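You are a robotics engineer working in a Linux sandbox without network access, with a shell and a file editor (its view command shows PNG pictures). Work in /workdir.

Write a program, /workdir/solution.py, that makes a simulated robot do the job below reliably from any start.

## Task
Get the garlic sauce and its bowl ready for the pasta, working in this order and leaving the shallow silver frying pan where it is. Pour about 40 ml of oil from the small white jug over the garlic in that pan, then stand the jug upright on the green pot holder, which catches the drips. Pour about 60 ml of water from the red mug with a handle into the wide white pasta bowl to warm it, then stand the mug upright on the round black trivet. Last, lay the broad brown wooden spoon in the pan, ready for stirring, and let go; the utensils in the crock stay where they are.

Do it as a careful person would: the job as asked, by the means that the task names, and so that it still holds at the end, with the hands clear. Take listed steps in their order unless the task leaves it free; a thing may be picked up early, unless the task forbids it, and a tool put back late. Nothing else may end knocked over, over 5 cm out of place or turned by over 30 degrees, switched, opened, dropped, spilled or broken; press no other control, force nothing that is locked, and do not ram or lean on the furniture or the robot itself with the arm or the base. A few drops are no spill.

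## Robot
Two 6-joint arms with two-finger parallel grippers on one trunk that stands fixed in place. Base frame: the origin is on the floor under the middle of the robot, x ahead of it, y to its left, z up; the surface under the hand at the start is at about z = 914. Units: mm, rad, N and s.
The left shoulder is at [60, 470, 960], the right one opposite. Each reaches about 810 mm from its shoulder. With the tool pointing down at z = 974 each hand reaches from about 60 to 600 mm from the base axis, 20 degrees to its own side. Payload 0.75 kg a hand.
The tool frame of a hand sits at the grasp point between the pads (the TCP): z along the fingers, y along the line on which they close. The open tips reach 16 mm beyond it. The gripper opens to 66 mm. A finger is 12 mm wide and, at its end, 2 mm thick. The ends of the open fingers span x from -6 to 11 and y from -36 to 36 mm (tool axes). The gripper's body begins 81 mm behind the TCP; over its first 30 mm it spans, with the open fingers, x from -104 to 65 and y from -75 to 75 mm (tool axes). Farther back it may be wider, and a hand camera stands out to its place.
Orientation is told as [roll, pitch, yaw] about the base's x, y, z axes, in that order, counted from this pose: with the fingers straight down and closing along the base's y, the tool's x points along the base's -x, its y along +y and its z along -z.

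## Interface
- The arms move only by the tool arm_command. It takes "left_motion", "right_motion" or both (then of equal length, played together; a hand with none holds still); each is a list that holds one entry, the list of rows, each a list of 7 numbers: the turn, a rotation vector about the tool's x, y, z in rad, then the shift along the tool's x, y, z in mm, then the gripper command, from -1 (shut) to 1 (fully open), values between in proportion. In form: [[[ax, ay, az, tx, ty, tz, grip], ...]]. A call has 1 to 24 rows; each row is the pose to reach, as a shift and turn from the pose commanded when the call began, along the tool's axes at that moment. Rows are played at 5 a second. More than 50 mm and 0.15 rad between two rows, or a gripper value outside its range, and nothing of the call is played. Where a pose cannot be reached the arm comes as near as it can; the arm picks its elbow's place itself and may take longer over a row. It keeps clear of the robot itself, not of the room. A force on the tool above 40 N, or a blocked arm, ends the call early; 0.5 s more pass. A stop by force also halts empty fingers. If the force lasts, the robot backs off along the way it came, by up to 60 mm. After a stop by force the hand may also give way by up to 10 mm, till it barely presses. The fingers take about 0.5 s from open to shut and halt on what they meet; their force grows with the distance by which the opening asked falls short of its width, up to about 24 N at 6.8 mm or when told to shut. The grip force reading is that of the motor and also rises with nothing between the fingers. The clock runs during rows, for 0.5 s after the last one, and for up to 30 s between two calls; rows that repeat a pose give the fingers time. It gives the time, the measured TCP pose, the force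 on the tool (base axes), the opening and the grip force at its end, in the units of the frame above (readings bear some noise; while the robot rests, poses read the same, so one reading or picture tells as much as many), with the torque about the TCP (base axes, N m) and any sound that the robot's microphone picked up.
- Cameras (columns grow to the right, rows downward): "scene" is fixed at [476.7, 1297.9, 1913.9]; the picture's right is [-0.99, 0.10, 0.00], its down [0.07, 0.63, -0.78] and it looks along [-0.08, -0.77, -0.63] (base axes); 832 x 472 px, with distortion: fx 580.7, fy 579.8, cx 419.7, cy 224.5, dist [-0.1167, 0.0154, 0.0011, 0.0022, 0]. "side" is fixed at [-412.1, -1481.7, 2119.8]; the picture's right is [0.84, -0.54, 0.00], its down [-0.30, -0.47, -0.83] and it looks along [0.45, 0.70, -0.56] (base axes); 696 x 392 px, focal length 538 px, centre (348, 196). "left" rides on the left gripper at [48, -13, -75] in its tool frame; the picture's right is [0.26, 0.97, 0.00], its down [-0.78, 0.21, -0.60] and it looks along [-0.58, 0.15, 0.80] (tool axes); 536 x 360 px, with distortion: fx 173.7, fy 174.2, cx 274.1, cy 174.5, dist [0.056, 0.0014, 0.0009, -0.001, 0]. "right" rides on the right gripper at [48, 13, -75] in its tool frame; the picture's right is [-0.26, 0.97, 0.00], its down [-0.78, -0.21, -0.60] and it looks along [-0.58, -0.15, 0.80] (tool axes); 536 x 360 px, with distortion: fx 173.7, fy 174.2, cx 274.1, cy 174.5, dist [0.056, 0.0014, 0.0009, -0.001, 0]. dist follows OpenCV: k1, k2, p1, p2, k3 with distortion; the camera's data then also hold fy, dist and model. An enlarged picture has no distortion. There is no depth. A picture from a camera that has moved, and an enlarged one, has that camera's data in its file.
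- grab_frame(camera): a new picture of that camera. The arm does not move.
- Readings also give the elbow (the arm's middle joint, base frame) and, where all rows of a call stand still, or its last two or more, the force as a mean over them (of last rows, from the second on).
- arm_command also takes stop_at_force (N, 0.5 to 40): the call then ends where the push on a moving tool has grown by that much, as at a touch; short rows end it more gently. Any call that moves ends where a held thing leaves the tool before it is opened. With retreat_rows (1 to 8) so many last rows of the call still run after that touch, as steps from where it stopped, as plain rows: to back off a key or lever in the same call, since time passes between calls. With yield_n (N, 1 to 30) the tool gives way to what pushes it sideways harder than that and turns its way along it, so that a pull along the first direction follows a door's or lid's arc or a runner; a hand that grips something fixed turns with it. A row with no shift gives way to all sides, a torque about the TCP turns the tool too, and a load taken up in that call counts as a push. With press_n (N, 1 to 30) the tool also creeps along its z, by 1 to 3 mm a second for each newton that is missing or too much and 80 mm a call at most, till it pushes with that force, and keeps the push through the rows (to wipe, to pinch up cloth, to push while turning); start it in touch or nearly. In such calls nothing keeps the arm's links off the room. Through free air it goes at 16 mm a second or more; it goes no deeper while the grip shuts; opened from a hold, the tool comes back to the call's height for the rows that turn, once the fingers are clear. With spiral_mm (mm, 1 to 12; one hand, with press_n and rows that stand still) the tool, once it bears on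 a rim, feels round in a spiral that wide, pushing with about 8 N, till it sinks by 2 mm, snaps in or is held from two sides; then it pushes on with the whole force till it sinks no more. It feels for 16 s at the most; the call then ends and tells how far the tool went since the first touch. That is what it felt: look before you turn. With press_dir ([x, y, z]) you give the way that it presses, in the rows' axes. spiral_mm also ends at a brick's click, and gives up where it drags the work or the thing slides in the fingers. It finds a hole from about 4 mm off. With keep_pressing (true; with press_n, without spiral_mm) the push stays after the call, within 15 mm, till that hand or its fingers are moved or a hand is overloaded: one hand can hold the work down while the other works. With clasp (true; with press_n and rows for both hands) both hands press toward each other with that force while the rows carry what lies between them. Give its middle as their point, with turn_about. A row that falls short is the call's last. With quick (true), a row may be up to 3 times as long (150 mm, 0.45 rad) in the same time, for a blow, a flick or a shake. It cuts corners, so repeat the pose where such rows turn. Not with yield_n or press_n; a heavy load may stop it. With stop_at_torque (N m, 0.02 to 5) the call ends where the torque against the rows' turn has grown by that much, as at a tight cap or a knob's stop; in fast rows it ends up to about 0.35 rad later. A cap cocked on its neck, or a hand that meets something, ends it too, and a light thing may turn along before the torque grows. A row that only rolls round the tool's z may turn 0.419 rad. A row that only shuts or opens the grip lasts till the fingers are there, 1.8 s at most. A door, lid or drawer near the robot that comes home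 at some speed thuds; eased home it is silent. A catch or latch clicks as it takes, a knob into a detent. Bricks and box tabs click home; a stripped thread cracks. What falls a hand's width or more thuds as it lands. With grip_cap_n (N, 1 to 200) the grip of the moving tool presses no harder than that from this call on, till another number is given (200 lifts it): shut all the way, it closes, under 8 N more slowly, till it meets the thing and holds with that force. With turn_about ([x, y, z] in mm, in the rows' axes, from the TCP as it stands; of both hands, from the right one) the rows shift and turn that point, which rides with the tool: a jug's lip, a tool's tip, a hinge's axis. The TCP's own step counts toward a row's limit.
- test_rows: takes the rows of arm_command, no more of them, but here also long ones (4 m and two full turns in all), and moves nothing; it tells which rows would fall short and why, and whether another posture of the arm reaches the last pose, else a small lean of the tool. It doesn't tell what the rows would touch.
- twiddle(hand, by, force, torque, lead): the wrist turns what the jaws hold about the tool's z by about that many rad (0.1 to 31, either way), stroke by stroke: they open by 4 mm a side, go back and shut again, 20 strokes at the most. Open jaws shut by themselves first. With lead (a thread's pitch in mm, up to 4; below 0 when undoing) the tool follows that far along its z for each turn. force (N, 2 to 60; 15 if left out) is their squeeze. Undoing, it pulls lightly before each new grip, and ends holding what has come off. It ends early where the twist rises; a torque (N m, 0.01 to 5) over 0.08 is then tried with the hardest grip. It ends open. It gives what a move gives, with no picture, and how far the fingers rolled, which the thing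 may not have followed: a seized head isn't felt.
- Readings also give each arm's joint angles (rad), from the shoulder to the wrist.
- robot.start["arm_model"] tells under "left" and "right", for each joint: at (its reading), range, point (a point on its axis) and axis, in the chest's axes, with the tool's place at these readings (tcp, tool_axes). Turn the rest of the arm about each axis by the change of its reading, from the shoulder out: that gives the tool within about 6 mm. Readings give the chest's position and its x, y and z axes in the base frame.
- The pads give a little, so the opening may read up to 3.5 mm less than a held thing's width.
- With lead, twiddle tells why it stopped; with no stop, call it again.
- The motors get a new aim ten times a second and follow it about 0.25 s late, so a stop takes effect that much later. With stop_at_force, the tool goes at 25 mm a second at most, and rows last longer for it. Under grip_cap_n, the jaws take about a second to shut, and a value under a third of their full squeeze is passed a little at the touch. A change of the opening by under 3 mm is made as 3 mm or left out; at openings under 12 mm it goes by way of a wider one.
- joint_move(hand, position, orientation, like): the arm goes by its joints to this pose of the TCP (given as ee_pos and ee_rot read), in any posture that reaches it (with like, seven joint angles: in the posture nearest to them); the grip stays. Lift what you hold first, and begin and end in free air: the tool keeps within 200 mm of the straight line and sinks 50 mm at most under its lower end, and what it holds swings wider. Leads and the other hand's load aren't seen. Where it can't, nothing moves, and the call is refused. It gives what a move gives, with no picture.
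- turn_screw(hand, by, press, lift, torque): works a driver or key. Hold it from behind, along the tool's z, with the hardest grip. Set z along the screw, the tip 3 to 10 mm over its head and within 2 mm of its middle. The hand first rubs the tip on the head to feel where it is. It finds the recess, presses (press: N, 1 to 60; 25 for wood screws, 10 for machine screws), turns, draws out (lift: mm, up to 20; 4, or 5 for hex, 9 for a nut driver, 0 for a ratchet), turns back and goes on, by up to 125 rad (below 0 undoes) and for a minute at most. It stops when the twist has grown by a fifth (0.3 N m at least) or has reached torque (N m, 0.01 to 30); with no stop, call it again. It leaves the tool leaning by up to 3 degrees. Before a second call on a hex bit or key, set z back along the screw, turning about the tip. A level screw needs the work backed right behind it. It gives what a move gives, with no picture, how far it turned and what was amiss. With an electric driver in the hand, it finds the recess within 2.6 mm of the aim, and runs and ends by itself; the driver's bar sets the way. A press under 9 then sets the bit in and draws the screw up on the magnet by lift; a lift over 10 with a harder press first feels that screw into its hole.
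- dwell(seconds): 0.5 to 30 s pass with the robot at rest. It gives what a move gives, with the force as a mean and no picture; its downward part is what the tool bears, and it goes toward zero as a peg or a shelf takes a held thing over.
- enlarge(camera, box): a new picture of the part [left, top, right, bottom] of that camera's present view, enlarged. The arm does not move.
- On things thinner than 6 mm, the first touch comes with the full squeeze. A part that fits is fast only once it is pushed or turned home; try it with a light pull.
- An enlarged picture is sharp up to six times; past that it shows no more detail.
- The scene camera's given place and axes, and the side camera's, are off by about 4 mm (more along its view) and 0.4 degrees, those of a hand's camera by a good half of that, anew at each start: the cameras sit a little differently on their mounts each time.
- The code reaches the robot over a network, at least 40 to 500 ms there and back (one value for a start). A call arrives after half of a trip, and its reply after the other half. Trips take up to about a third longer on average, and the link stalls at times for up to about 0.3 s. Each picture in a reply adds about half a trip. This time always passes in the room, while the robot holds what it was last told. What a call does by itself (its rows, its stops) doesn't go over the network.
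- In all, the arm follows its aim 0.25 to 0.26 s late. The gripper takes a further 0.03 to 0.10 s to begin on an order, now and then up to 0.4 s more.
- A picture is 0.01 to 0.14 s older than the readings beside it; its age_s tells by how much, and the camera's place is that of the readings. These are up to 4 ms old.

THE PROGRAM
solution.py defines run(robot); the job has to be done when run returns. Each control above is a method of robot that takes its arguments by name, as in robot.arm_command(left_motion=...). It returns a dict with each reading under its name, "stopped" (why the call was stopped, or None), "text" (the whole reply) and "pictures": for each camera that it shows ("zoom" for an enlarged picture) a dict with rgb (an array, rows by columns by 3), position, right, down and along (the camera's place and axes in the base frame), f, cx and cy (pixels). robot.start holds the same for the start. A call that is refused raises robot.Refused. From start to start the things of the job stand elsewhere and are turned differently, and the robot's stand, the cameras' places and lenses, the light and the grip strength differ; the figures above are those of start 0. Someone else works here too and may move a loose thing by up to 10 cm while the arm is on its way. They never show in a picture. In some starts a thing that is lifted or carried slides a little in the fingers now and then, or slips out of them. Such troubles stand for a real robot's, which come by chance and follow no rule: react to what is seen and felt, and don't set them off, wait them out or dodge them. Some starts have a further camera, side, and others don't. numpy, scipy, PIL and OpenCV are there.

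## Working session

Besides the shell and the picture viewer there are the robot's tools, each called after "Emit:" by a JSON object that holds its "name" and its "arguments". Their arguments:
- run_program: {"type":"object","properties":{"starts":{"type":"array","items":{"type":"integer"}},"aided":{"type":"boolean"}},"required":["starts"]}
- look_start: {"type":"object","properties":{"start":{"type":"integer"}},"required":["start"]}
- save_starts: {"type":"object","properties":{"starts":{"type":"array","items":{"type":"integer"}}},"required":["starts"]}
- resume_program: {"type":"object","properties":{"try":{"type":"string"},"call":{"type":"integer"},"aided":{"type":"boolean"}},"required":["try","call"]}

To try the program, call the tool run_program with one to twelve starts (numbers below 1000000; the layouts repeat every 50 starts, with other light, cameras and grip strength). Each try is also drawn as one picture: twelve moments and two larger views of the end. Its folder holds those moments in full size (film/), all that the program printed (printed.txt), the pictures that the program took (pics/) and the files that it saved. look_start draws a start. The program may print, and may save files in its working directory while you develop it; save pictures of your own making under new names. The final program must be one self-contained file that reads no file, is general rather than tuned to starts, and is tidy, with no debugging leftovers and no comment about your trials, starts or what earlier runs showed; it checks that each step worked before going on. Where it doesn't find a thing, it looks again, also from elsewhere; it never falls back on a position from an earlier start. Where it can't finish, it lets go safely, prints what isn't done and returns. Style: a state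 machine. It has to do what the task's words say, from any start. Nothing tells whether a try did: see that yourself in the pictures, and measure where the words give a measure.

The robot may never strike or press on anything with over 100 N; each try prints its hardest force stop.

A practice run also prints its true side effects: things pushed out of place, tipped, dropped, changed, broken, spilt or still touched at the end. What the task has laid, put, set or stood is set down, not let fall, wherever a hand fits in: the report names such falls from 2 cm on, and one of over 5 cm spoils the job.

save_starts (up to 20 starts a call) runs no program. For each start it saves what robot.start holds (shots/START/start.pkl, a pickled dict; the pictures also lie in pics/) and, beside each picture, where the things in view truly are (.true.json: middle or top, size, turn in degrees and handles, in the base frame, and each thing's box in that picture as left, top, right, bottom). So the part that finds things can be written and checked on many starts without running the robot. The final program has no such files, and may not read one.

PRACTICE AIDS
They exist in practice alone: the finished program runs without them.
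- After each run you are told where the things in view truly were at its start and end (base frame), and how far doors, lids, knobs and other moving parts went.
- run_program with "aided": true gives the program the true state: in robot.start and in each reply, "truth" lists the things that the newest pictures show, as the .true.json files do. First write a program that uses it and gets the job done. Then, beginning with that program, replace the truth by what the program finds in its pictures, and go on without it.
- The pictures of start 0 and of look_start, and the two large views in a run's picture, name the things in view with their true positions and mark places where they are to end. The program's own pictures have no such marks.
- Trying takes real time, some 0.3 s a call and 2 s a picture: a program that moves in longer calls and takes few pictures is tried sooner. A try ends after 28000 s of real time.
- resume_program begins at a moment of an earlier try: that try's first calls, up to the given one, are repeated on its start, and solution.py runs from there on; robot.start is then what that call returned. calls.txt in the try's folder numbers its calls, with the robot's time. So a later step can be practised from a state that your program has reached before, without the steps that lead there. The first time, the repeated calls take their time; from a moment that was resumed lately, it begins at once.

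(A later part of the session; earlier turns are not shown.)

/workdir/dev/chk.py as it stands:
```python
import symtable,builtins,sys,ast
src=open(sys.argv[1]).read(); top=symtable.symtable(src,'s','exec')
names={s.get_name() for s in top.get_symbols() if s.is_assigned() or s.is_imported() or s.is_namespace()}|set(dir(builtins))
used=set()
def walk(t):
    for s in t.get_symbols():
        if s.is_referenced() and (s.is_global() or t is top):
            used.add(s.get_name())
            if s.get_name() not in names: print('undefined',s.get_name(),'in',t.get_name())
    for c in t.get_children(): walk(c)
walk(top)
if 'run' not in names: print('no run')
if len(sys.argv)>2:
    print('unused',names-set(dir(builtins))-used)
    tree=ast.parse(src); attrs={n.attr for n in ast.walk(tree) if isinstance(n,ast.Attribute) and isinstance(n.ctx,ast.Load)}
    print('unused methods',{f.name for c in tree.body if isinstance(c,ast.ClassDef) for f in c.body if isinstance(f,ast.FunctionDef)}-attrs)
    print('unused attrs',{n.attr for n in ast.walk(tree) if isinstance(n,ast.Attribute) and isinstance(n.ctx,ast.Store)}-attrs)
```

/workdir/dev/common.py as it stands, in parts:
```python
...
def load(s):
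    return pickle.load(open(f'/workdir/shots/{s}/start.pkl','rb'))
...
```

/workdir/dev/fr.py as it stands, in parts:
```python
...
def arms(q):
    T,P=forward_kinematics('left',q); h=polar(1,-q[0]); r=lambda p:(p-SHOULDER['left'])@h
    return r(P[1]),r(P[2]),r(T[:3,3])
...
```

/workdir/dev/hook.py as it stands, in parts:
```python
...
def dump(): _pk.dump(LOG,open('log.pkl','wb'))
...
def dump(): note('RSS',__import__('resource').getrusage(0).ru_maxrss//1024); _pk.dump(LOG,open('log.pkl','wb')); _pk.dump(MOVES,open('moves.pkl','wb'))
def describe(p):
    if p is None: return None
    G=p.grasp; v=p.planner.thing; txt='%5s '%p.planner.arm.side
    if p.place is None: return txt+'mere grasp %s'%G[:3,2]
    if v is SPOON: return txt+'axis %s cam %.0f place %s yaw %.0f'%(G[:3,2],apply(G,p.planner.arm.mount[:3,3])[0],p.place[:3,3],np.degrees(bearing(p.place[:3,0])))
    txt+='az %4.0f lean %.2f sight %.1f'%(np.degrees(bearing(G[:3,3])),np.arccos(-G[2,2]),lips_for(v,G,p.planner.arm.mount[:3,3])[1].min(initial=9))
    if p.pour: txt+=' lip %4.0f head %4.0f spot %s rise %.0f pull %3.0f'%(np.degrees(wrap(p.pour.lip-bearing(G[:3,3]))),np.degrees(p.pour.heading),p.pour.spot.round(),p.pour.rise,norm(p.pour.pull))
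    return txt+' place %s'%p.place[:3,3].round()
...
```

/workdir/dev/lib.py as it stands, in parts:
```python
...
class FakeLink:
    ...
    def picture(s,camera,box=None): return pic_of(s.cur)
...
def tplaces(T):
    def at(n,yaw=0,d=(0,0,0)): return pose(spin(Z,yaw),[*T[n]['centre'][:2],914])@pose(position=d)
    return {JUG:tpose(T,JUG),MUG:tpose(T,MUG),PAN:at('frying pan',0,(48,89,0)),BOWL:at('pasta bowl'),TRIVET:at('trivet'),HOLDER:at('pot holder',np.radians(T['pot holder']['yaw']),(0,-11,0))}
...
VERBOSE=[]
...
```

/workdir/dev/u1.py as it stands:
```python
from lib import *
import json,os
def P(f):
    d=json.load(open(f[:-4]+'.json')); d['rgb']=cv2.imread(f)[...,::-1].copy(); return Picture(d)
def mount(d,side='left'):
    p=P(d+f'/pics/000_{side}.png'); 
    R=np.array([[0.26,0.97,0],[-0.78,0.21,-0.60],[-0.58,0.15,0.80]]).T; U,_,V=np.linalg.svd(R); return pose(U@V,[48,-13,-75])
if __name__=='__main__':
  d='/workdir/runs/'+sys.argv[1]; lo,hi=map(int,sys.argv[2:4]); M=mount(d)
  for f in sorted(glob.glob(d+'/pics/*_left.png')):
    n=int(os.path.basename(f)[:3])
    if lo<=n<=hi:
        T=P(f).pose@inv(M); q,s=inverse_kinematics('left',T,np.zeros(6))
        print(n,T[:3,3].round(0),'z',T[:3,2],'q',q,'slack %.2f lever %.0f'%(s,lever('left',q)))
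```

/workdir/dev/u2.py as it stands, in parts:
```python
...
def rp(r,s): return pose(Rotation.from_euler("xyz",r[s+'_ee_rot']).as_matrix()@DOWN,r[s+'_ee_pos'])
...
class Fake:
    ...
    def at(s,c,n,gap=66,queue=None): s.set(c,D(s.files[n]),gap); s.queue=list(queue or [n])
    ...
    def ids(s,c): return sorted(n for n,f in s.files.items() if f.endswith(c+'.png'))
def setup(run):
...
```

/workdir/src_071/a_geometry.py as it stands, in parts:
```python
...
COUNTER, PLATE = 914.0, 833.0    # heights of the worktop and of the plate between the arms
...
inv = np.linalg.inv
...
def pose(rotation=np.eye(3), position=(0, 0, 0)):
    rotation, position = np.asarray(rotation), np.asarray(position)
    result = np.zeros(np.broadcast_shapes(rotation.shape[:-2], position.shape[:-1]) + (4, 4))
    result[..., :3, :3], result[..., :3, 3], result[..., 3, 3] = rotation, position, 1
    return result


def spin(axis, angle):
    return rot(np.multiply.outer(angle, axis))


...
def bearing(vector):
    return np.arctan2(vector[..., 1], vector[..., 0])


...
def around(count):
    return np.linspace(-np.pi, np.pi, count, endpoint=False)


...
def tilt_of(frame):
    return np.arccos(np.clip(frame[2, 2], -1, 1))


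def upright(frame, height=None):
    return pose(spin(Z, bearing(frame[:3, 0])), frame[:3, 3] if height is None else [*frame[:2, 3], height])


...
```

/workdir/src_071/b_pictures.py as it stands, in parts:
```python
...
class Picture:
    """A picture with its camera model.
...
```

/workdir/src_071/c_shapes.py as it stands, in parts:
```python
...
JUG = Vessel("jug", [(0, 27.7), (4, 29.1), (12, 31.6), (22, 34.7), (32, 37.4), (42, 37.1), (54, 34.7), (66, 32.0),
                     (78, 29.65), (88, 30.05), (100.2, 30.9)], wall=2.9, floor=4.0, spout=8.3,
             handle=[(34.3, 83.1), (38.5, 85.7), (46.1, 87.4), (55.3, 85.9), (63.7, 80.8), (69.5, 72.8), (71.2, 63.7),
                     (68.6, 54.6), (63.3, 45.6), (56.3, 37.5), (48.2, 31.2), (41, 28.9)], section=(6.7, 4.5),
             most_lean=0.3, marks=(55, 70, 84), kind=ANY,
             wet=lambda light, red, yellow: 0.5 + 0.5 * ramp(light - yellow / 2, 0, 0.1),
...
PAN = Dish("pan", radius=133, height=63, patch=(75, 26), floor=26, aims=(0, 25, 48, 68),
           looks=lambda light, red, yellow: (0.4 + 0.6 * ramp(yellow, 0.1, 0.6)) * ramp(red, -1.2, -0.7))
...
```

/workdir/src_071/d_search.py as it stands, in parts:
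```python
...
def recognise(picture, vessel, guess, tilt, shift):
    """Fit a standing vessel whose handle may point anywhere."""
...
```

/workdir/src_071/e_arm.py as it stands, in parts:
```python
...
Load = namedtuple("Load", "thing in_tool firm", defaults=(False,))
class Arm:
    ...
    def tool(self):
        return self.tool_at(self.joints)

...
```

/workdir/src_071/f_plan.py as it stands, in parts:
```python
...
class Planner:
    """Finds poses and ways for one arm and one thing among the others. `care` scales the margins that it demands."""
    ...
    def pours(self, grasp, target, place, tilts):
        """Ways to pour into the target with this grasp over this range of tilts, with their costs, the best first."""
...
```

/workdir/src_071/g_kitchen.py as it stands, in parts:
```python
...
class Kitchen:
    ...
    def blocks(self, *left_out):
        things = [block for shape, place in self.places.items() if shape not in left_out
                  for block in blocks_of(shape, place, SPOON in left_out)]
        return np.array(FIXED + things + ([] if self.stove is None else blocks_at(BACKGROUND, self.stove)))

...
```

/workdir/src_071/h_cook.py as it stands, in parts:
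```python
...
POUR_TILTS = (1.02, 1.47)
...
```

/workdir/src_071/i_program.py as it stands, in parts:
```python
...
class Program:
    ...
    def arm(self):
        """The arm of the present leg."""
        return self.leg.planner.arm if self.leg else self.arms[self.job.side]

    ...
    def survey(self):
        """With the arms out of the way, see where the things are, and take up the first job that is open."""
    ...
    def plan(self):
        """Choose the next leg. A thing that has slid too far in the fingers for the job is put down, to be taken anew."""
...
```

```bash
cd /workdir/dev; python3 u1.py 071_start531 50 600 | cut -c1-130 | sed -n '1,22p;50,62p'; cat ../shots/31/pics/*scene.true.json | python3 -c "
import json,sys
d=json.load(sys.stdin); print(json.dumps(d)[:1500])"
```

```text
54 [339. 230. 994.] z [ 0.13  0.01 -0.99] q [ 0.76 -0.    1.8  -0.11  1.25  0.51] slack 0.89 lever 266
59 [ 340.  231. 1040.] z [ 0.13  0.01 -0.99] q [ 0.76 -0.03  1.68 -0.09  1.4   0.48] slack 0.74 lever 264
65 [ 94.  40. 964.] z [ 0.12  0.08 -0.99] q [ 1.55  0.33  1.46 -0.12  1.44  1.3 ] slack 0.71 lever 355
70 [ 94.  41. 962.] z [ 0.12  0.09 -0.99] q [ 1.55  0.33  1.46 -0.12  1.44  1.3 ] slack 0.71 lever 355
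80 [ 94.  29. 914.] z [ 0.12  0.07 -0.99] q [ 1.55  0.4   1.51 -0.13  1.29  1.34] slack 0.82 lever 367
111 [ 94.  28. 920.] z [ 0.09  0.08 -0.99] q [ 1.54  0.4   1.48 -0.1   1.33  1.52] slack 0.82 lever 369
115 [ 95.  29. 966.] z [ 0.09  0.08 -0.99] q [ 1.53  0.36  1.4  -0.09  1.46  1.49] slack 0.69 lever 365
120 [ 86.  30. 971.] z [ 0.1   0.11 -0.99] q [ 1.56  0.37  1.36 -0.1   1.51  1.58] slack 0.63 lever 368
125 [ 86.  30. 970.] z [ 0.1   0.11 -0.99] q [ 1.56  0.37  1.36 -0.1   1.51  1.58] slack 0.63 lever 368
134 [ 89.  31. 918.] z [ 0.11  0.09 -0.99] q [ 1.55  0.41  1.49 -0.11  1.34  1.62] slack 0.81 lever 369
168 [ 89.  31. 918.] z [ 0.06  0.1  -0.99] q [ 1.53  0.41  1.48 -0.07  1.35  1.77] slack 0.79 lever 370
173 [ 88.  32. 964.] z [ 0.05  0.1  -0.99] q [ 1.53  0.36  1.4  -0.06  1.47  1.75] slack 0.67 lever 365
177 [ 81.  28. 971.] z [ 0.05  0.14 -0.99] q [ 1.55  0.41  1.31 -0.05  1.56  1.8 ] slack 0.58 lever 376
182 [ 81.  28. 970.] z [ 0.05  0.14 -0.99] q [ 1.55  0.41  1.31 -0.05  1.56  1.8 ] slack 0.58 lever 376
190 [ 82.  28. 917.] z [ 0.05  0.14 -0.99] q [ 1.54  0.45  1.43 -0.05  1.4   1.83] slack 0.75 lever 378
232 [ 81.  28. 919.] z [ 0.02  0.13 -0.99] q [ 1.53  0.44  1.43 -0.02  1.4   2.02] slack 0.75 lever 377
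236 [ 80.  29. 965.] z [ 0.01  0.13 -0.99] q [ 1.53  0.4   1.34 -0.02  1.53  2.01] slack 0.62 lever 373
241 [ 75.  23. 971.] z [ 0.01  0.17 -0.99] q [ 1.54  0.45  1.25 -0.01  1.62  2.08] slack 0.53 lever 385
246 [ 75.  24. 970.] z [ 0.01  0.17 -0.98] q [ 1.54  0.45  1.25 -0.01  1.62  2.08] slack 0.53 lever 385
254 [ 75.  23. 920.] z [ 0.01  0.16 -0.99] q [ 1.54  0.47  1.38 -0.01  1.45  2.09] slack 0.70 lever 385
282 [ 76.  27. 920.] z [-0.02  0.15 -0.99] q [1.53 0.46 1.4  0.01 1.43 2.27] slack 0.71 lever 381
286 [ 77.  28. 967.] z [-0.02  0.15 -0.99] q [1.53 0.41 1.32 0.01 1.56 2.26] slack 0.58 lever 376
545 [ 72.  17. 919.] z [-0.04  0.17 -0.99] q [1.53 0.5  1.33 0.03 1.48 2.32] slack 0.67 lever 393
570 [ 71.  17. 921.] z [-0.07  0.14 -0.99] q [1.52 0.48 1.36 0.07 1.45 2.53] slack 0.53 lever 389
574 [ 69.  17. 967.] z [-0.07  0.14 -0.99] q [1.52 0.45 1.26 0.07 1.58 2.53] slack 0.53 lever 386
581 [ 362.  102. 1083.] z [ 0.01 -0.21 -0.98] q [ 0.83  0.3   1.1   0.14  1.57 -1.13] slack 0.57 lever 360
586 [ 362.  101. 1082.] z [ 0.01 -0.21 -0.98] q [ 0.83  0.31  1.1   0.14  1.57 -1.13] slack 0.57 lever 361
588 [ 433.    3. 1094.] z [ 0.51 -0.41 -0.75] q [ 0.96  0.4   1.06 -0.22  0.99 -0.99] slack 0.76 lever 407
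593 [ 467.  -43. 1083.] z [ 0.72 -0.47 -0.52] q [ 1.01  0.5   1.11 -0.63  0.65 -0.67] slack 0.55 lever 436
598 [ 473.  -54. 1082.] z [ 0.77 -0.49 -0.42] q [ 1.02  0.52  1.13 -0.86  0.56 -0.46] slack 0.46 lever 443
{"time_s": 0.0, "things": [{"name": "milk jug", "centre": [342.0, 213.0, 964.0], "size": [115.0, 75.0, 100.0], "yaw": 31.0, "tilt": 0, "foot_top_z": [914.0, 1014.0], "handles": [[387.0, 241.0, 978.0]], "box": [415, 194, 446, 228]}, {"name": "frying pan", "centre": [379.0, -142.0, 978.0], "size": [468.0, 265.0, 88.0], "yaw": -118.0, "tilt": 0, "foot_top_z": [934.0, 1022.0], "handles": [[309.0, -273.0, 1008.0]], "box": [365, 106, 443, 189]}, {"name": "pot holder", "centre": [360.0, 380.0, 920.0], "size": [182.0, 201.0, 12.0], "yaw": -90.0, "tilt": 0, "foot_top_z": [914.0, 926.0], "box": [395, 237, 463, 284]}, {"name": "mug", "centre": [520.0, 213.0, 961.0], "size": [116.0, 78.0, 95.0], "yaw": -32.0, "tilt": 0, "foot_top_z": [914.0, 1009.0], "handles": [[566.0, 184.0, 969.0]], "box": [361, 199, 393, 236]}, {"name": "pasta bowl", "centre": [345.0, 715.0, 936.0], "size": [230.0, 226.0, 45.0], "yaw": -10.0, "tilt": 0, "foot_top_z": [914.0, 959.0], "box": [398, 307, 483, 377]}, {"name": "trivet", "centre": [560.0, 380.0, 923.0], "size": [180.0, 180.0, 18.0], "yaw": -90.0, "tilt": 0, "foot_top_z": [914.0, 932.0], "box": [335, 240, 393, 283]}, {"name": "wooden spoon", "centre": [538.0, -444.0, 943.0], "size": [305.0, 72.0, 10.0], "yaw": -90.0, "tilt": 21, "foot_top_z": [922.0, 963.0], "box": [364, 92, 381, 134]}, {"name": "burner grate", "centre": [422.0, -488.0, 922.0], "size": [223.0, 230.0, 24.0], "yaw": -90.0, "tilt": 0, "foot_top_z": [910.0, 934.0], "box": [377, 92, 429, 126]}, {
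```

```bash
cd /workdir/dev; sed -n 1,32p lib.py | cut -c1-200; sed -n 1,23p ../src/g_*.py; cat > v1.py <<'E'
from u2 import *
import time
def truth(n):
    return {t['name']:t for t in json.load(open(glob.glob(f'/workdir/shots/{n}/pics/*scene.true.json')[0]))['things']}
R,G=setup('071_start531'); G.places.update(tplaces(truth(31))); G.kitchen.stove=G.places[PAN]; arm=G.arms['left']
VERBOSE.append(1)
t=time.time(); print(G.plan(),describe(G.leg),time.time()-t)
for n in (111,168,332):
    R.at('left',n,66); pic=arm.picture()
    fs=[recognise(pic,JUG,pose(spin(Z,y),[arm.tool[0,3]+25*np.cos(y+np.pi),arm.tool[1,3]+25*np.sin(y+np.pi),PLATE]),0.03,25) for y in around(6)]
    f=max(fs,key=lambda f:f.support); G.places[JUG]=upright(f.pose,PLATE); print(n,f.support,G.places[JUG][:3,3],np.degrees(bearing(f.pose[:3,0])))
    G.leg=None; arm.load=None
    t=time.time(); print(G.plan(),describe(G.leg),time.time()-t)
    arm.load=Load(JUG,inv(arm.tool)@G.places[JUG],True); R.at('left',[k for k in R.ids('left') if k>n][0],4)
    t=time.time(); print('held',G.plan(),describe(G.leg),time.time()-t)
E
timeout 500 python3 v1.py 2>&1 | cut -c1-260
```

```text
import sys,glob,pickle,time
sys.path.insert(0,'/workdir/dev')
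for _f in sorted(glob.glob('/workdir/src/[a-y]_*.py')): exec(compile(open(_f).read(),_f,'exec'))
from common import *
np.set_printoptions(precision=2,suppress=True,linewidth=170)
def axis_of(t,off):
    a=np.radians(t['yaw']); return pose(spin(Z,a),[*(np.array(t['centre'][:2])-off*np.array([np.cos(a),np.sin(a)])),t['foot_top_z'][0]])
def tpose(T,v): return axis_of(T['milk jug'],17) if v is JUG else axis_of(T['mug'],19)
def dots(pic,P,col=(0,255,255),k=1,im=None,gam=.7):
    if im is None: im=cv2.resize((255*(pic.rgb/255.)**gam).astype(np.uint8),None,fx=k,fy=k,interpolation=cv2.INTER_CUBIC)
    for u in pic.project(P):
        if np.abs(u).max()<5000: cv2.circle(im,tuple(np.round(((u+.5)*k-.5)*8).astype(int)),7,col,-1,cv2.LINE_AA,3)
    return im
def show(pic,shape,T,**kw): return dots(pic,visible_outline(pic,shape,T).points,**kw)
def runlog(pat):
    d=sorted(glob.glob('/workdir/runs/'+pat))[-1]; L=pickle.load(open(d+'/log.pkl','rb'))
    return L
def pic_of(l):
    d=dict(l['pic']); d['rgb']=cv2.imdecode(d['rgb'],1); return Picture(d)
def logtruth(L):
    T={}
    for l in L:
        for t in l['truth'] or []: T.setdefault(t['name'],t)
    return T
S10=[52,55,56,59,60,71,73,74,80,83]
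class FakeLink:
    def __init__(s,L): s.L=L; s.cur=None
    def set(s,l): s.cur=l; s.readings=dict(l['read'])
    def picture(s,camera,box=None): return pic_of(s.cur)
def fake_arm(L,side):
    link=FakeLink(L); l=[l for l in L if l['camera']==side and not l['zoom']][0]; link.set(l); d=dict(l['pic']); d['rgb']=cv2.imdecode(d['rgb'],1)
    link.readings['pictures']={side:d}; return Arm(link,side)
# ---------------------------------------------------------------- the kitchen

class Kitchen:
    """Where the things are, and the fixed cameras that find them."""

    def __init__(self, link, arms):
        self.link, self.arms = link, arms
        self.cameras = [name for name in ("scene", "side") if name in link.robot.start["pictures"]]
        self.places, self.lenses, self.stove = {}, {}, None

    def blocks(self, *left_out):
        things = [block for shape, place in self.places.items() if shape not in left_out
                  for block in blocks_of(shape, place, SPOON in left_out)]
        return np.array(FIXED + things + ([] if self.stove is None else blocks_at(BACKGROUND, self.stove)))

    def on_surface(self, spots):
        """The spots, each at the height of the robot's plate, of the counter or of the mat that lies there."""
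        spots = spots * [1, 1, 0] + np.where(spots[:, :1] < 200, PLATE, COUNTER) * Z
        for mat in (HOLDER, TRIVET):
            if mat in self.places:
                spots[apart(pose(position=spots), self.places[mat]) < mat.reach, 2] = COUNTER + mat.floor
        return spots

left [ 0.74  0.15 -0.1  -3.12  0.4   3.29 -0.02  0.1  -0.08]
right [-0.53 -0.58  0.26  0.7  -1.47 -0.14 -0.06 -0.11 -0.  ]
plan 1 0 6.04818093716766  left az  -52 lean 0.17 sight 2.0 lip -157 head  156 spot [413. -33. 997.] rise 50 pull 210 place [349. 380. 926.]
State.APPROACH  left az  -52 lean 0.17 sight 2.0 lip -157 head  156 spot [413. -33. 997.] rise 50 pull 210 place [349. 380. 926.] 1.855271577835083
111 0.3914994899693981 [ 95.33  -1.97 833.  ] 54.953624254104696
plan 1 0 6.04818093716766  left az  -52 lean 0.17 sight 2.0 lip -157 head  156 spot [413. -33. 997.] rise 50 pull 210 place [349. 380. 926.]
State.APPROACH  left az  -52 lean 0.17 sight 2.0 lip -157 head  156 spot [413. -33. 997.] rise 50 pull 210 place [349. 380. 926.] 1.525209665298462
plan 1 0 3.7278674834657686  left az   32 lean 0.17 sight 0.5 lip  177 head  156 spot [413. -33. 997.] rise 50 pull 210 place [349. 380. 926.]
held State.CARRY  left az   32 lean 0.17 sight 0.5 lip  177 head  156 spot [413. -33. 997.] rise 50 pull 210 place [349. 380. 926.] 0.09428882598876953
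168 0.38243320720100904 [100.02   0.55 833.  ] 71.14073324828229
plan 1 0 6.04818093716766  left az  -52 lean 0.17 sight 2.0 lip -157 head  156 spot [413. -33. 997.] rise 50 pull 210 place [349. 380. 926.]
State.APPROACH  left az  -52 lean 0.17 sight 2.0 lip -157 head  156 spot [413. -33. 997.] rise 50 pull 210 place [349. 380. 926.] 1.4761102199554443
plan 1 0 5.509714100357799  left az   33 lean 0.16 sight 2.4 lip  176 head  168 spot [413. -33. 997.] rise 20 pull 210 place [349. 380. 926.]
plan 0.5 0 4.9752698834175915  left az   33 lean 0.16 sight 2.4 lip  176 head  156 spot [427. -53. 997.] rise 20 pull 210 place [349. 380. 926.]
held State.CARRY  left az   33 lean 0.16 sight 2.4 lip  176 head  168 spot [413. -33. 997.] rise 20 pull 210 place [349. 380. 926.] 0.18343424797058105
332 0.4252364475201845 [ 99.12   3.13 833.  ] 116.36990731473212
plan 1 0 6.04818093716766  left az  -52 lean 0.17 sight 2.0 lip -157 head  156 spot [413. -33. 997.] rise 50 pull 210 place [349. 380. 926.]
State.APPROACH  left az  -52 lean 0.17 sight 2.0 lip -157 head  156 spot [413. -33. 997.] rise 50 pull 210 place [349. 380. 926.] 1.4945666790008545
plan 1 0 6.335503156494938  left az   32 lean 0.18 sight 3.2 lip  177 head  156 spot [413. -33. 997.] rise 50 pull 210 place [349. 380. 926.]
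plan 0.5 0 5.731149480318264  left az   32 lean 0.18 sight 3.2 lip  177 head  156 spot [427. -53. 997.] rise 20 pull 210 place [349. 380. 926.]
held State.CARRY  left az   32 lean 0.18 sight 3.2 lip  177 head  156 spot [413. -33. 997.] rise 50 pull 210 place [349. 380. 926.] 0.17440080642700195
```

```bash
cd /workdir/dev; cat >> u2.py <<'E'
def truth(n):
    return {t['name']:t for t in json.load(open(glob.glob(f'/workdir/shots/{n}/pics/*scene.true.json')[0]))['things']}
def surveyed(run):
    R,G=setup(run); first=R.ids('scene')[0]; R.queue=[n for n in sorted(R.files) if n>=first]; G.kitchen.lenses.clear(); G.park=lambda:None
    G.survey(); return R,G
E
cat > v1.py <<'E'
from u2 import *
R,G=surveyed('071_start531'); arm=G.arms['left']; T=tplaces(truth(31))
for s,p in G.places.items(): print(s.name,p[:3,3],np.degrees(bearing(p[:3,0])),'true',T[s][:3,3],np.degrees(bearing(T[s][:3,0])))
print(G.kitchen.stove[:3,3])
VERBOSE.append(1)
t=time.time(); print(G.plan(),describe(G.leg),time.time()-t)
pickle.dump(({s.name:p for s,p in G.places.items()},{c:a.errors for c,a in G.arms.items()}),open('s531.pkl','wb'))
for n in (111,168,332):
    R.at('left',n,66); pic=arm.picture()
    fs=[recognise(pic,JUG,pose(spin(Z,y),[arm.tool[0,3]+25*np.cos(y+np.pi),arm.tool[1,3]+25*np.sin(y+np.pi),PLATE]),0.03,25) for y in around(6)]
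    f=max(fs,key=lambda f:f.support); G.places[JUG]=upright(f.pose,PLATE); print(n,f.support,G.places[JUG][:3,3],np.degrees(bearing(f.pose[:3,0])))
    G.leg=None; arm.load=None
    t=time.time(); print(G.plan(),describe(G.leg),time.time()-t)
    arm.load=Load(JUG,inv(arm.tool)@G.places[JUG],True); R.at('left',[k for k in R.ids('left') if k>n][0],4)
    t=time.time(); print('held',G.plan(),describe(G.leg),time.time()-t)
E
timeout 500 python3 v1.py 2>&1 | cut -c1-220
```

```text
left [ 0.74  0.15 -0.1  -3.12  0.4   3.29 -0.02  0.1  -0.08]
right [-0.53 -0.58  0.26  0.7  -1.47 -0.14 -0.06 -0.11 -0.  ]
pan [425.7  -50.88 914.  ] 0.0 true [427. -53. 914.] 0.0
bowl [344.29 715.59 914.  ] 0.0 true [345. 715. 914.] 0.0
trivet [557.21 379.31 914.  ] 0.0 true [560. 380. 914.] 0.0
pot holder [345.03 382.5  914.  ] 0.0 true [349. 380. 914.] -89.99999999999999
mug [498.23 221.2  914.  ] -31.810281913293107 true [503.89 223.07 914.  ] -31.999999999999993
jug [326.28 202.78 914.  ] 30.725347000551693 true [327.43 204.24 914.  ] 31.0
[425.7  -50.88 914.  ]
plan 1 0 5.968509174305443  left az  -52 lean 0.17 sight 2.0 lip -157 head  156 spot [411. -30. 997.] rise 50 pull 210 place [345. 382. 926.]
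State.APPROACH  left az  -52 lean 0.17 sight 2.0 lip -157 head  156 spot [411. -30. 997.] rise 50 pull 210 place [345. 382. 926.] 1.9911468029022217
111 0.3914994899693981 [ 95.33  -1.97 833.  ] 54.953624254104696
plan 1 0 5.968509174305443  left az  -52 lean 0.17 sight 2.0 lip -157 head  156 spot [411. -30. 997.] rise 50 pull 210 place [345. 382. 926.]
State.APPROACH  left az  -52 lean 0.17 sight 2.0 lip -157 head  156 spot [411. -30. 997.] rise 50 pull 210 place [345. 382. 926.] 1.6596248149871826
plan 1 0 3.6536955116583143  left az   32 lean 0.17 sight 0.5 lip  177 head  156 spot [411. -30. 997.] rise 50 pull 210 place [345. 382. 926.]
held State.CARRY  left az   32 lean 0.17 sight 0.5 lip  177 head  156 spot [411. -30. 997.] rise 50 pull 210 place [345. 382. 926.] 0.10280370712280273
168 0.38243320720100904 [100.02   0.55 833.  ] 71.14073324828229
plan 1 0 5.968509174305443  left az  -52 lean 0.17 sight 2.0 lip -157 head  156 spot [411. -30. 997.] rise 50 pull 210 place [345. 382. 926.]
State.APPROACH  left az  -52 lean 0.17 sight 2.0 lip -157 head  156 spot [411. -30. 997.] rise 50 pull 210 place [345. 382. 926.] 1.5524415969848633
plan 1 0 5.50971410035781  left az   33 lean 0.16 sight 2.4 lip  176 head  168 spot [411. -30. 997.] rise 20 pull 210 place [345. 382. 926.]
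plan 0.5 0 4.881763893071336  left az   33 lean 0.16 sight 2.4 lip  176 head  156 spot [426. -51. 997.] rise 20 pull 210 place [345. 382. 926.]
held State.CARRY  left az   33 lean 0.16 sight 2.4 lip  176 head  168 spot [411. -30. 997.] rise 20 pull 210 place [345. 382. 926.] 0.18942642211914062
332 0.4252364475201845 [ 99.12   3.13 833.  ] 116.36990731473212
plan 1 0 5.968509174305443  left az  -52 lean 0.17 sight 2.0 lip -157 head  156 spot [411. -30. 997.] rise 50 pull 210 place [345. 382. 926.]
State.APPROACH  left az  -52 lean 0.17 sight 2.0 lip -157 head  156 spot [411. -30. 997.] rise 50 pull 210 place [345. 382. 926.] 1.6824357509613037
plan 1 0 6.3355031564949496  left az   32 lean 0.18 sight 3.2 lip  177 head  156 spot [411. -30. 997.] rise 50 pull 210 place [345. 382. 926.]
plan 0.5 0 5.731149480318274  left az   32 lean 0.18 sight 3.2 lip  177 head  156 spot [426. -51. 997.] rise 20 pull 210 place [345. 382. 926.]
held State.CARRY  left az   32 lean 0.18 sight 3.2 lip  177 head  156 spot [411. -30. 997.] rise 50 pull 210 place [345. 382. 926.] 0.21168065071105957
```

```bash
cd /workdir/dev; cat > v2.py <<'E'
from u2 import *
for n in (0,30,31,5):
    S=pickle.load(open(f'/workdir/shots/{n}/start.pkl','rb')); m=inv(rp(S,'left'))@Picture(S['pictures']['left']).pose; print(n,m[:3,3],m[:3,2], S['chest position'] if 'chest position' in S else '')
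E
python3 v2.py; cat ../src/e_*.py | sed -n 1,140p; cat mk.sh; cat hook.py | head -70
```

```text
0 [ 46.75 -13.01 -75.39] [-0.58  0.15  0.8 ] [-0.1, -0.1, 960.0]
30 [ 46.98 -12.42 -75.48] [-0.58  0.15  0.8 ] [0.0, -0.1, 959.9]
31 [ 48.23 -12.07 -75.45] [-0.58  0.15  0.8 ] [-0.1, 0.2, 959.9]
5 [ 48.1  -12.02 -74.98] [-0.58  0.15  0.8 ] [0.0, -0.0, 959.9]
# ---------------------------------------------------------------- arms

class Link:
    """The robot and its newest readings."""

    def __init__(self, robot):
        self.robot, self.readings = robot, robot.start

    def move(self, control, **arguments):
        self.readings = getattr(self.robot, control)(**arguments)
        return self.readings.get("stopped") or ("fell short" if "hand out of reach" in self.readings["text"] else None)

    def picture(self, camera, box=None):
        reply = self.robot.grab_frame(camera=camera) if box is None else self.robot.enlarge(camera=camera, box=box)
        return Picture(reply["pictures"][camera if box is None else "zoom"])


def box_around(picture, points, margin):
    pixels = picture.project(points)
    corners = np.clip([pixels.min(0) - margin, pixels.max(0) + margin], [[0, 0], [20, 20]], [picture.size - 20, picture.size])
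    return corners.astype(int).ravel().tolist()


Load = namedtuple("Load", "thing in_tool firm", defaults=(False,))


class Arm:
    """One arm, commanded in true poses. The joints read wrong by constant offsets, which it learns from pictures."""
    ERROR_SPREAD = np.r_[[0.05] * 6, [0.008] * 3, [3.0] * 3, [4.0] * 3]    # joints, tool turn, tool shift, base shift

    def __init__(self, link, side):
        self.link, self.side, self.grip, self.load = link, side, 1.0, None
        self.errors, self.sightings, self.line_views = np.zeros(15), [], []
        self.view = Picture(link.readings["pictures"][side])
        self.command = self.read_pose
        self.mount = inv(self.read_pose) @ self.view.pose
        self.pinches = cache(lambda thing: (rim_pinches(thing, self.mount[:3, 3]) if isinstance(thing, Vessel)
                                            else edge_pinches(thing)))

    @property
    def read_pose(self):
        angles, position = (self.link.readings[f"{self.side}_ee_{key}"] for key in ("rot", "pos"))
        return pose(Rotation.from_euler("xyz", angles).as_matrix() @ DOWN, position)

    @property
    def joints(self):
        coarse = np.delete(np.array(self.link.readings[f"{self.side}_joint angles"], float), 2)
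        fine = inverse_kinematics(self.side, self.read_pose, np.zeros(6))[0]
        return fine if abs(fine - coarse).max() < 0.03 else coarse

    @property
    def gap(self):
        return self.link.readings[f"{self.side}_finger_gap"]

    @property
    def tool(self):
        return self.tool_at(self.joints)

    @property
    def carried(self):
        """The pose of what the hand holds."""
        return self.tool @ self.load.in_tool

    def tool_at(self, joints, errors=None):
        errors = self.errors if errors is None else errors
        tool = forward_kinematics(self.side, joints + errors[..., :6])[0] @ pose(rot(errors[..., 6:9]), errors[..., 9:12])
        return shifted(tool, errors[..., 12:])

    def joints_for(self, tools):
        ideal = shifted(tools, -self.errors[12:]) @ inv(pose(rot(self.errors[6:9]), self.errors[9:12]))
        return inverse_kinematics(self.side, ideal, self.errors[:6])

    def load_clouds(self):
        return [apply(self.carried, 1.2 * self.load.thing.skin - 0.2 * self.load.thing.middle)] if self.load else []

    def clouds(self):
        """Clouds of points whose hulls cover the arm and what it holds."""
        ball = unit(np.array([corner for corner in product((-1, 0, 1), repeat=3) if any(corner)]))
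        (shoulder, elbow, wrist), tool = forward_kinematics(self.side, self.joints)[1], self.tool
        links = [np.vstack([shoulder + 90 * ball, elbow + 70 * ball]), np.vstack([elbow + 60 * ball, wrist + 50 * ball])]
        return links + [apply(tool, centre) + (radius + 11) * ball for *centre, radius in HAND_BALLS] + self.load_clouds()

    # learning the errors

    def sight(self, picture, seen, known, doubt):
        """Learn from a frame that lies at `known` and showed at `seen` in this picture."""
        self.sightings.append((self.joints, self.mount @ inv(picture.pose) @ seen, known, np.asarray(doubt, float)))
        self.fit_errors()

    def sight_lines(self, picture):
        lines, lengths = straight_lines(picture)
        self.line_views.append((self.joints, lines, line_spread(lengths)))

    def sight_fingertips(self, pictures):
        """Correct the camera's place on the hand. The brightest of several pictures shows the dark fingers alone."""
        merged = Picture(self.link.robot.start["pictures"][self.side])
        merged.rgb, merged.pose = np.max([picture.rgb for picture in pictures], axis=0), self.mount
        fit = fit_shape(merged, Fingertips, np.eye(4), 2.5 * np.eye(6)[3:])
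        note("fingertips", fit.support, fit.pose[:3, 3], (inv(fit.pose) @ self.mount)[:3, 3])
        if fit.support > 0.35:
            self.mount = inv(fit.pose) @ self.mount

    def search_errors(self):
        """Find the offsets that make the room's edges run along its three directions in all views."""
        random = np.random.default_rng(0)
        trials = random.normal(size=(4000, 15)) * self.ERROR_SPREAD
        for blur in (0.04, 0.025, 0.015, 0.01, 0.005):
            score = -1.5 * ((trials / self.ERROR_SPREAD) ** 2).sum(1)
            for joints, lines, spread in self.line_views:
                misses = line_errors(lines, (self.tool_at(joints, trials) @ self.mount)[:, :3, :3])
                score += (np.exp(-0.5 * misses ** 2 / (spread ** 2 + blur ** 2)) / np.sqrt(spread / 0.02)).sum(1)
            best = trials[np.argsort(-score)[:30]]
            trials = np.vstack([best, np.repeat(best, 30, 0) + random.normal(size=(900, 15)) * self.ERROR_SPREAD * blur * 10])
        self.errors = np.r_[best[0, :9], np.zeros(6)]
        self.fit_errors()

    def fit_errors(self):
        def residuals(scaled):
            errors = scaled * self.ERROR_SPREAD
            parts = [scaled]
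            for joints, lines, spread in self.line_views:
                tool = self.tool_at(joints, errors)
                misses = line_errors(lines, (tool @ self.mount)[:3, :3]) / spread
                parts += [0.4 * misses / np.sqrt(1 + misses ** 2 / 2), (tool - self.tool_at(joints, 0 * errors))[:3, 3] / 20]
            for joints, in_tool, known, doubt in self.sightings:
                misses = difference(self.tool_at(joints, errors) @ in_tool, known) / doubt
                parts.append(misses / np.sqrt(1 + (misses ** 2).sum() / 25))
            return np.concatenate(parts)

        self.errors = least_squares(residuals, self.errors / self.ERROR_SPREAD, max_nfev=25).x * self.ERROR_SPREAD

    # pictures

    def picture(self, points=None):
        """A picture from the hand at its true pose; with points, an enlarged one around them."""
        tool, gap = self.tool, self.gap
        self.view.pose = tool @ self.mount
        picture = self.link.picture(self.side, None if points is None else box_around(self.view, points, 14))
        picture.pose = self.view.pose
        picture.hidden = lambda p: behind_fingers(apply(inv(tool), p), self.mount[:3, 3], gap)
#!/bin/sh
cd /workdir; cat src/[a-y]_*.py dev/hook.py dev/$1 > solution.py; python3 dev/chk.py solution.py

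# ---- development hook
import pickle as _pk, time as _time
np.set_printoptions(precision=2,suppress=True,linewidth=170)
LOG=[]; STATE={'tag':'','truth':None,'arms':{}}
_pic0=Link.picture; _move0=Link.move
def _pic(self,camera,box=None):
    reply = self.robot.grab_frame(camera=camera) if box is None else self.robot.enlarge(camera=camera, box=box)
    d=dict(reply["pictures"][camera if box is None else "zoom"]); p=Picture(d)
    d['rgb']=(cv2.imencode('.jpg',d['rgb'],[1,95]) if box and camera in ('scene','side') else cv2.imencode('.png',d['rgb']))[1]
    LOG.append(dict(tag=STATE['tag'],camera=camera,zoom=box is not None,pic=d,truth=reply.get('truth'),read={k:v for k,v in self.readings.items() if k not in('pictures','truth','text')},errors={s:a.errors.copy() for s,a in STATE['arms'].items()},mount={s:a.mount for s,a in STATE['arms'].items()}))
    p.index=len(LOG)-1
    return p
Link.picture=_pic
_init0=Arm.__init__
def _init(self,link,side): _init0(self,link,side); STATE['arms'][side]=self
Arm.__init__=_init
def dump(): _pk.dump(LOG,open('log.pkl','wb'))
def truth_of(link): 
    return {t['name']:t for t in link.robot.dwell(seconds=.5)['truth']}
def axis_of(t,off):
    a=np.radians(t['yaw']); return pose(spin(Z,a),[*(np.array(t['centre'][:2])-off*np.array([np.cos(a),np.sin(a)])),t['foot_top_z'][0]])

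NOTES=[]
_NF=open('notes.txt','w',buffering=1)
def note(*a,picture=None,shape=None,frame=None,**kw):
    print('%3d %4.0f'%(len(MOVES),_time.process_time()),*[np.round(x,3) if isinstance(x,float) else x for x in a],'' if picture is None else '#%d'%picture.index,file=_NF)
    if picture is not None: LOG[picture.index].update(pose=picture.pose.copy(),shape=getattr(shape,'name',None),frame=frame,note=a[0],**kw)
MOVES=[]
def _move(self,control,**arguments):
    r=_move0(self,control,**arguments)
    MOVES.append(dict(control=control,args=arguments,tag=STATE['tag'],npic=len(LOG),read={k:v for k,v in self.readings.items() if k not in('pictures','truth','text')},truth=self.readings.get('truth'),load={s:a.load and (a.load[0].name,a.load[1]) for s,a in STATE['arms'].items()},before={s:a.command for s,a in STATE['arms'].items()}))
    return r
Link.move=_move
def dump(): note('RSS',__import__('resource').getrusage(0).ru_maxrss//1024); _pk.dump(LOG,open('log.pkl','wb')); _pk.dump(MOVES,open('moves.pkl','wb'))
def describe(p):
    if p is None: return None
    G=p.grasp; v=p.planner.thing; txt='%5s '%p.planner.arm.side
    if p.place is None: return txt+'mere grasp %s'%G[:3,2]
    if v is SPOON: return txt+'axis %s cam %.0f place %s yaw %.0f'%(G[:3,2],apply(G,p.planner.arm.mount[:3,3])[0],p.place[:3,3],np.degrees(bearing(p.place[:3,0])))
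    txt+='az %4.0f lean %.2f sight %.1f'%(np.degrees(bearing(G[:3,3])),np.arccos(-G[2,2]),lips_for(v,G,p.planner.arm.mount[:3,3])[1].min(initial=9))
    if p.pour: txt+=' lip %4.0f head %4.0f spot %s rise %.0f pull %3.0f'%(np.degrees(wrap(p.pour.lip-bearing(G[:3,3]))),np.degrees(p.pour.heading),p.pour.spot.round(),p.pour.rise,norm(p.pour.pull))
    return txt+' place %s'%p.place[:3,3].round()
run2=run
def run(robot):
    try: run2(robot)
    except Exception:
        import traceback; traceback.print_exc(limit=-2,file=__import__('sys').stdout)
    dump()
```

```bash
cd /workdir/dev; cat > v1.py <<'E'
from u2 import *
R,G=surveyed('071_start531'); arm=G.arms['left']
print('mount',arm.mount[:3,3])
P=arm.pinches(JUG)
VERBOSE.append(1)
pl=Planner(arm,JUG,G.kitchen.blocks(JUG),1)
for g,c,s in zip(*P):
    if s<6:
        ps=pl.pours(g,PAN,G.places[PAN],POUR_TILTS)
        print('az %.0f lean %.2f flipx %s cost %.1f sight %.1f'%(np.degrees(bearing(g[:3,3])),np.arccos(-g[2,2]),g[:3,0],c,s),len(ps),ps[0][0] if ps else None) if ps else None
def feel(n):
    z=[k for k in range(n+1,n+5) if k in R.files and R.files[k].endswith('zoom.png')][:2]
    R.at('left',n,4,[n]+z); G.cook.feel(arm); g=inv(arm.load.in_tool)
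    print(n,'firm',arm.load.firm,'tilt %.1f'%np.degrees(tilt_of(arm.carried)),'lean %.1f'%np.degrees(np.pi-tilt_of(g)),'tcp',g[:3,3].round(1),g[:3,0])
for n in (54,111,168,332,570):
    R.at('left',n,66); pic=arm.picture()
    fs=[recognise(pic,JUG,pose(spin(Z,y),[arm.tool[0,3]+25*np.cos(y+np.pi),arm.tool[1,3]+25*np.sin(y+np.pi),PLATE if n>60 else COUNTER]),0.03,25) for y in around(6)]
    f=max(fs,key=lambda f:f.support); G.places[JUG]=upright(f.pose,PLATE if n>60 else COUNTER)
    arm.load=Load(JUG,inv(arm.tool)@f.pose,True); feel(n); feel([k for k in R.ids('left') if k>n][0])
    t=time.time(); print('held',G.plan(),describe(G.leg),time.time()-t); arm.load=None
E
timeout 500 python3 v1.py 2>&1 | grep -v "^in hand" | cut -c1-200
```

```text
left [ 0.74  0.15 -0.1  -3.12  0.4   3.29 -0.02  0.1  -0.08]
right [-0.53 -0.58  0.26  0.7  -1.47 -0.14 -0.06 -0.11 -0.  ]
mount [ 49.68 -13.13 -74.65]
az -69 lean 0.31 flipx [-0.93 -0.23  0.29] cost 0.8 sight 2.9 8 6.601835976787145
az -54 lean 0.31 flipx [-0.84 -0.46  0.29] cost 0.6 sight 2.1 16 5.523707690560361
az 51 lean 0.31 flipx [ 0.66 -0.69  0.29] cost 0.5 sight 2.5 12 5.612701898150332
az 66 lean 0.31 flipx [ 0.82 -0.49  0.29] cost 0.6 sight 3.4 10 6.288512160060984
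az -68 lean 0.17 flipx [-0.96 -0.24  0.15] cost 0.8 sight 3.5 18 6.8023700214421945
az -53 lean 0.17 flipx [-0.86 -0.48  0.15] cost 0.6 sight 2.8 17 6.291362844616078
az 52 lean 0.17 flipx [ 0.69 -0.71  0.15] cost 0.5 sight 2.7 14 6.208311728979756
az 67 lean 0.17 flipx [ 0.85 -0.51  0.15] cost 0.6 sight 3.5 10 6.684196836952779
az -67 lean 0.17 flipx [ 0.86  0.48 -0.15] cost 0.6 sight 3.5 19 6.9295753333812256
az -52 lean 0.17 flipx [ 0.71  0.69 -0.15] cost 0.5 sight 2.0 21 5.497270276266974
az 38 lean 0.17 flipx [-0.69  0.71 -0.15] cost 0.5 sight 2.7 28 5.740173931453374
az 53 lean 0.17 flipx [-0.85  0.51 -0.15] cost 0.6 sight 3.5 32 6.272375293268294
az -68 lean 0.10 flipx [-0.97 -0.26  0.  ] cost 0.8 sight 5.1 18 8.122206368193902
az -53 lean 0.10 flipx [-0.87 -0.5   0.  ] cost 0.6 sight 5.2 16 8.618384912159442
az -67 lean 0.10 flipx [ 0.87  0.5  -0.  ] cost 0.6 sight 5.0 9 8.509003260026216
az -52 lean 0.10 flipx [ 0.71  0.71 -0.  ] cost 0.5 sight 4.2 11 7.746406040846498
az 53 lean 0.10 flipx [-0.87  0.5  -0.  ] cost 0.6 sight 4.3 14 7.71084811313666
az -38 lean 0.17 flipx [-0.69 -0.71 -0.15] cost 0.5 sight 6.0 34 8.874265459001425
az -67 lean 0.17 flipx [0.85 0.51 0.15] cost 0.6 sight 5.9 9 9.21664242422352
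az -52 lean 0.17 flipx [0.69 0.71 0.15] cost 0.5 sight 4.2 10 7.825364994455386
az 53 lean 0.17 flipx [-0.86  0.48  0.15] cost 0.6 sight 4.3 14 7.893840099935588
az 68 lean 0.17 flipx [-0.96  0.24  0.15] cost 0.8 sight 5.1 18 8.418147081323934
az -66 lean 0.31 flipx [0.82 0.49 0.29] cost 0.6 sight 5.0 11 7.933525590282812
az -51 lean 0.31 flipx [0.66 0.69 0.29] cost 0.5 sight 3.9 12 6.980928297460001
az 54 lean 0.31 flipx [-0.84  0.46  0.29] cost 0.6 sight 4.3 19 8.03751278722085
az 69 lean 0.31 flipx [-0.93  0.23  0.29] cost 0.8 sight 4.3 7 7.98684977729517
54 firm True tilt 1.9 lean 11.4 tcp [23.3 15.3 84.4] [-0.52  0.84 -0.16]
59 firm True tilt 2.0 lean 11.3 tcp [23.2 15.7 84.8] [-0.52  0.84 -0.15]
plan 1 0 8.192490103902156  left az   34 lean 0.20 sight 5.2 lip  175 head  156 spot [426. -51. 997.] rise 50 pull 210 place [345. 382. 926.]
plan 0.5 0 7.817490103902156  left az   34 lean 0.20 sight 5.2 lip  175 head  156 spot [426. -51. 997.] rise 50 pull 210 place [345. 382. 926.]
plan 0 0 7.442490103902156  left az   34 lean 0.20 sight 5.2 lip  175 head  156 spot [426. -51. 997.] rise 50 pull 210 place [345. 382. 926.]
held State.CARRY  left az   34 lean 0.20 sight 5.2 lip  175 head  156 spot [426. -51. 997.] rise 50 pull 210 place [345. 382. 926.] 0.3115057945251465
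111 firm True tilt 1.8 lean 11.4 tcp [22.6 15.8 88. ] [-0.54  0.83 -0.17]
115 firm True tilt 1.8 lean 11.4 tcp [22.5 16.  88.2] [-0.54  0.83 -0.17]
plan 1 0 7.328367834320857  left az   35 lean 0.20 sight 4.3 lip  173 head  156 spot [426. -51. 997.] rise 50 pull 210 place [345. 382. 926.]
plan 0.5 0 6.953367834320858  left az   35 lean 0.20 sight 4.3 lip  173 head  156 spot [426. -51. 997.] rise 50 pull 210 place [345. 382. 926.]
plan 0 0 6.578367834320858  left az   35 lean 0.20 sight 4.3 lip  173 head  156 spot [426. -51. 997.] rise 50 pull 210 place [345. 382. 926.]
held State.CARRY  left az   35 lean 0.20 sight 4.3 lip  173 head  156 spot [426. -51. 997.] rise 50 pull 210 place [345. 382. 926.] 0.3411269187927246
168 firm True tilt 2.0 lean 10.7 tcp [23.2 15.2 85.8] [-0.52  0.84 -0.15]
173 firm True tilt 2.4 lean 10.7 tcp [23.  15.4 86.4] [-0.52  0.84 -0.15]
plan 1 0 7.658091119391905  left az   34 lean 0.19 sight 4.7 lip  165 head  156 spot [426. -51. 997.] rise 50 pull 210 place [345. 382. 926.]
plan 0.5 0 7.283091119391905  left az   34 lean 0.19 sight 4.7 lip  165 head  156 spot [426. -51. 997.] rise 50 pull 210 place [345. 382. 926.]
plan 0 0 6.908091119391905  left az   34 lean 0.19 sight 4.7 lip  165 head  156 spot [426. -51. 997.] rise 50 pull 210 place [345. 382. 926.]
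held State.CARRY  left az   34 lean 0.19 sight 4.7 lip  165 head  156 spot [426. -51. 997.] rise 50 pull 210 place [345. 382. 926.] 0.31574463844299316
332 firm True tilt 1.3 lean 11.3 tcp [23.6 14.7 83.5] [-0.51  0.85 -0.15]
336 firm True tilt 1.7 lean 11.5 tcp [23.2 15.2 84.1] [-0.52  0.84 -0.16]
plan 1 0 8.121263779035438  left az   33 lean 0.20 sight 5.2 lip  175 head  156 spot [426. -51. 997.] rise 50 pull 210 place [345. 382. 926.]
plan 0.5 0 7.746263779035438  left az   33 lean 0.20 sight 5.2 lip  175 head  156 spot [426. -51. 997.] rise 50 pull 210 place [345. 382. 926.]
plan 0 0 7.371263779035438  left az   33 lean 0.20 sight 5.2 lip  175 head  156 spot [426. -51. 997.] rise 50 pull 210 place [345. 382. 926.]
held State.CARRY  left az   33 lean 0.20 sight 5.2 lip  175 head  156 spot [426. -51. 997.] rise 50 pull 210 place [345. 382. 926.] 0.3601095676422119
570 firm True tilt 1.1 lean 9.8 tcp [22.9 15.  86.6] [-0.53  0.84 -0.13]
574 firm True tilt 1.1 lean 9.9 tcp [22.5 15.3 87.6] [-0.53  0.84 -0.14]
plan 1 0 5.638283696446383  left az   34 lean 0.17 sight 2.5 lip  174 head  156 spot [411. -30. 997.] rise 50 pull 210 place [345. 382. 926.]
plan 0.5 0 5.266517787368164  left az   34 lean 0.17 sight 2.5 lip  174 head  156 spot [426. -51. 997.] rise 50 pull 210 place [345. 382. 926.]
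held State.CARRY  left az   34 lean 0.17 sight 2.5 lip  174 head  156 spot [411. -30. 997.] rise 50 pull 210 place [345. 382. 926.] 0.22125697135925293
```

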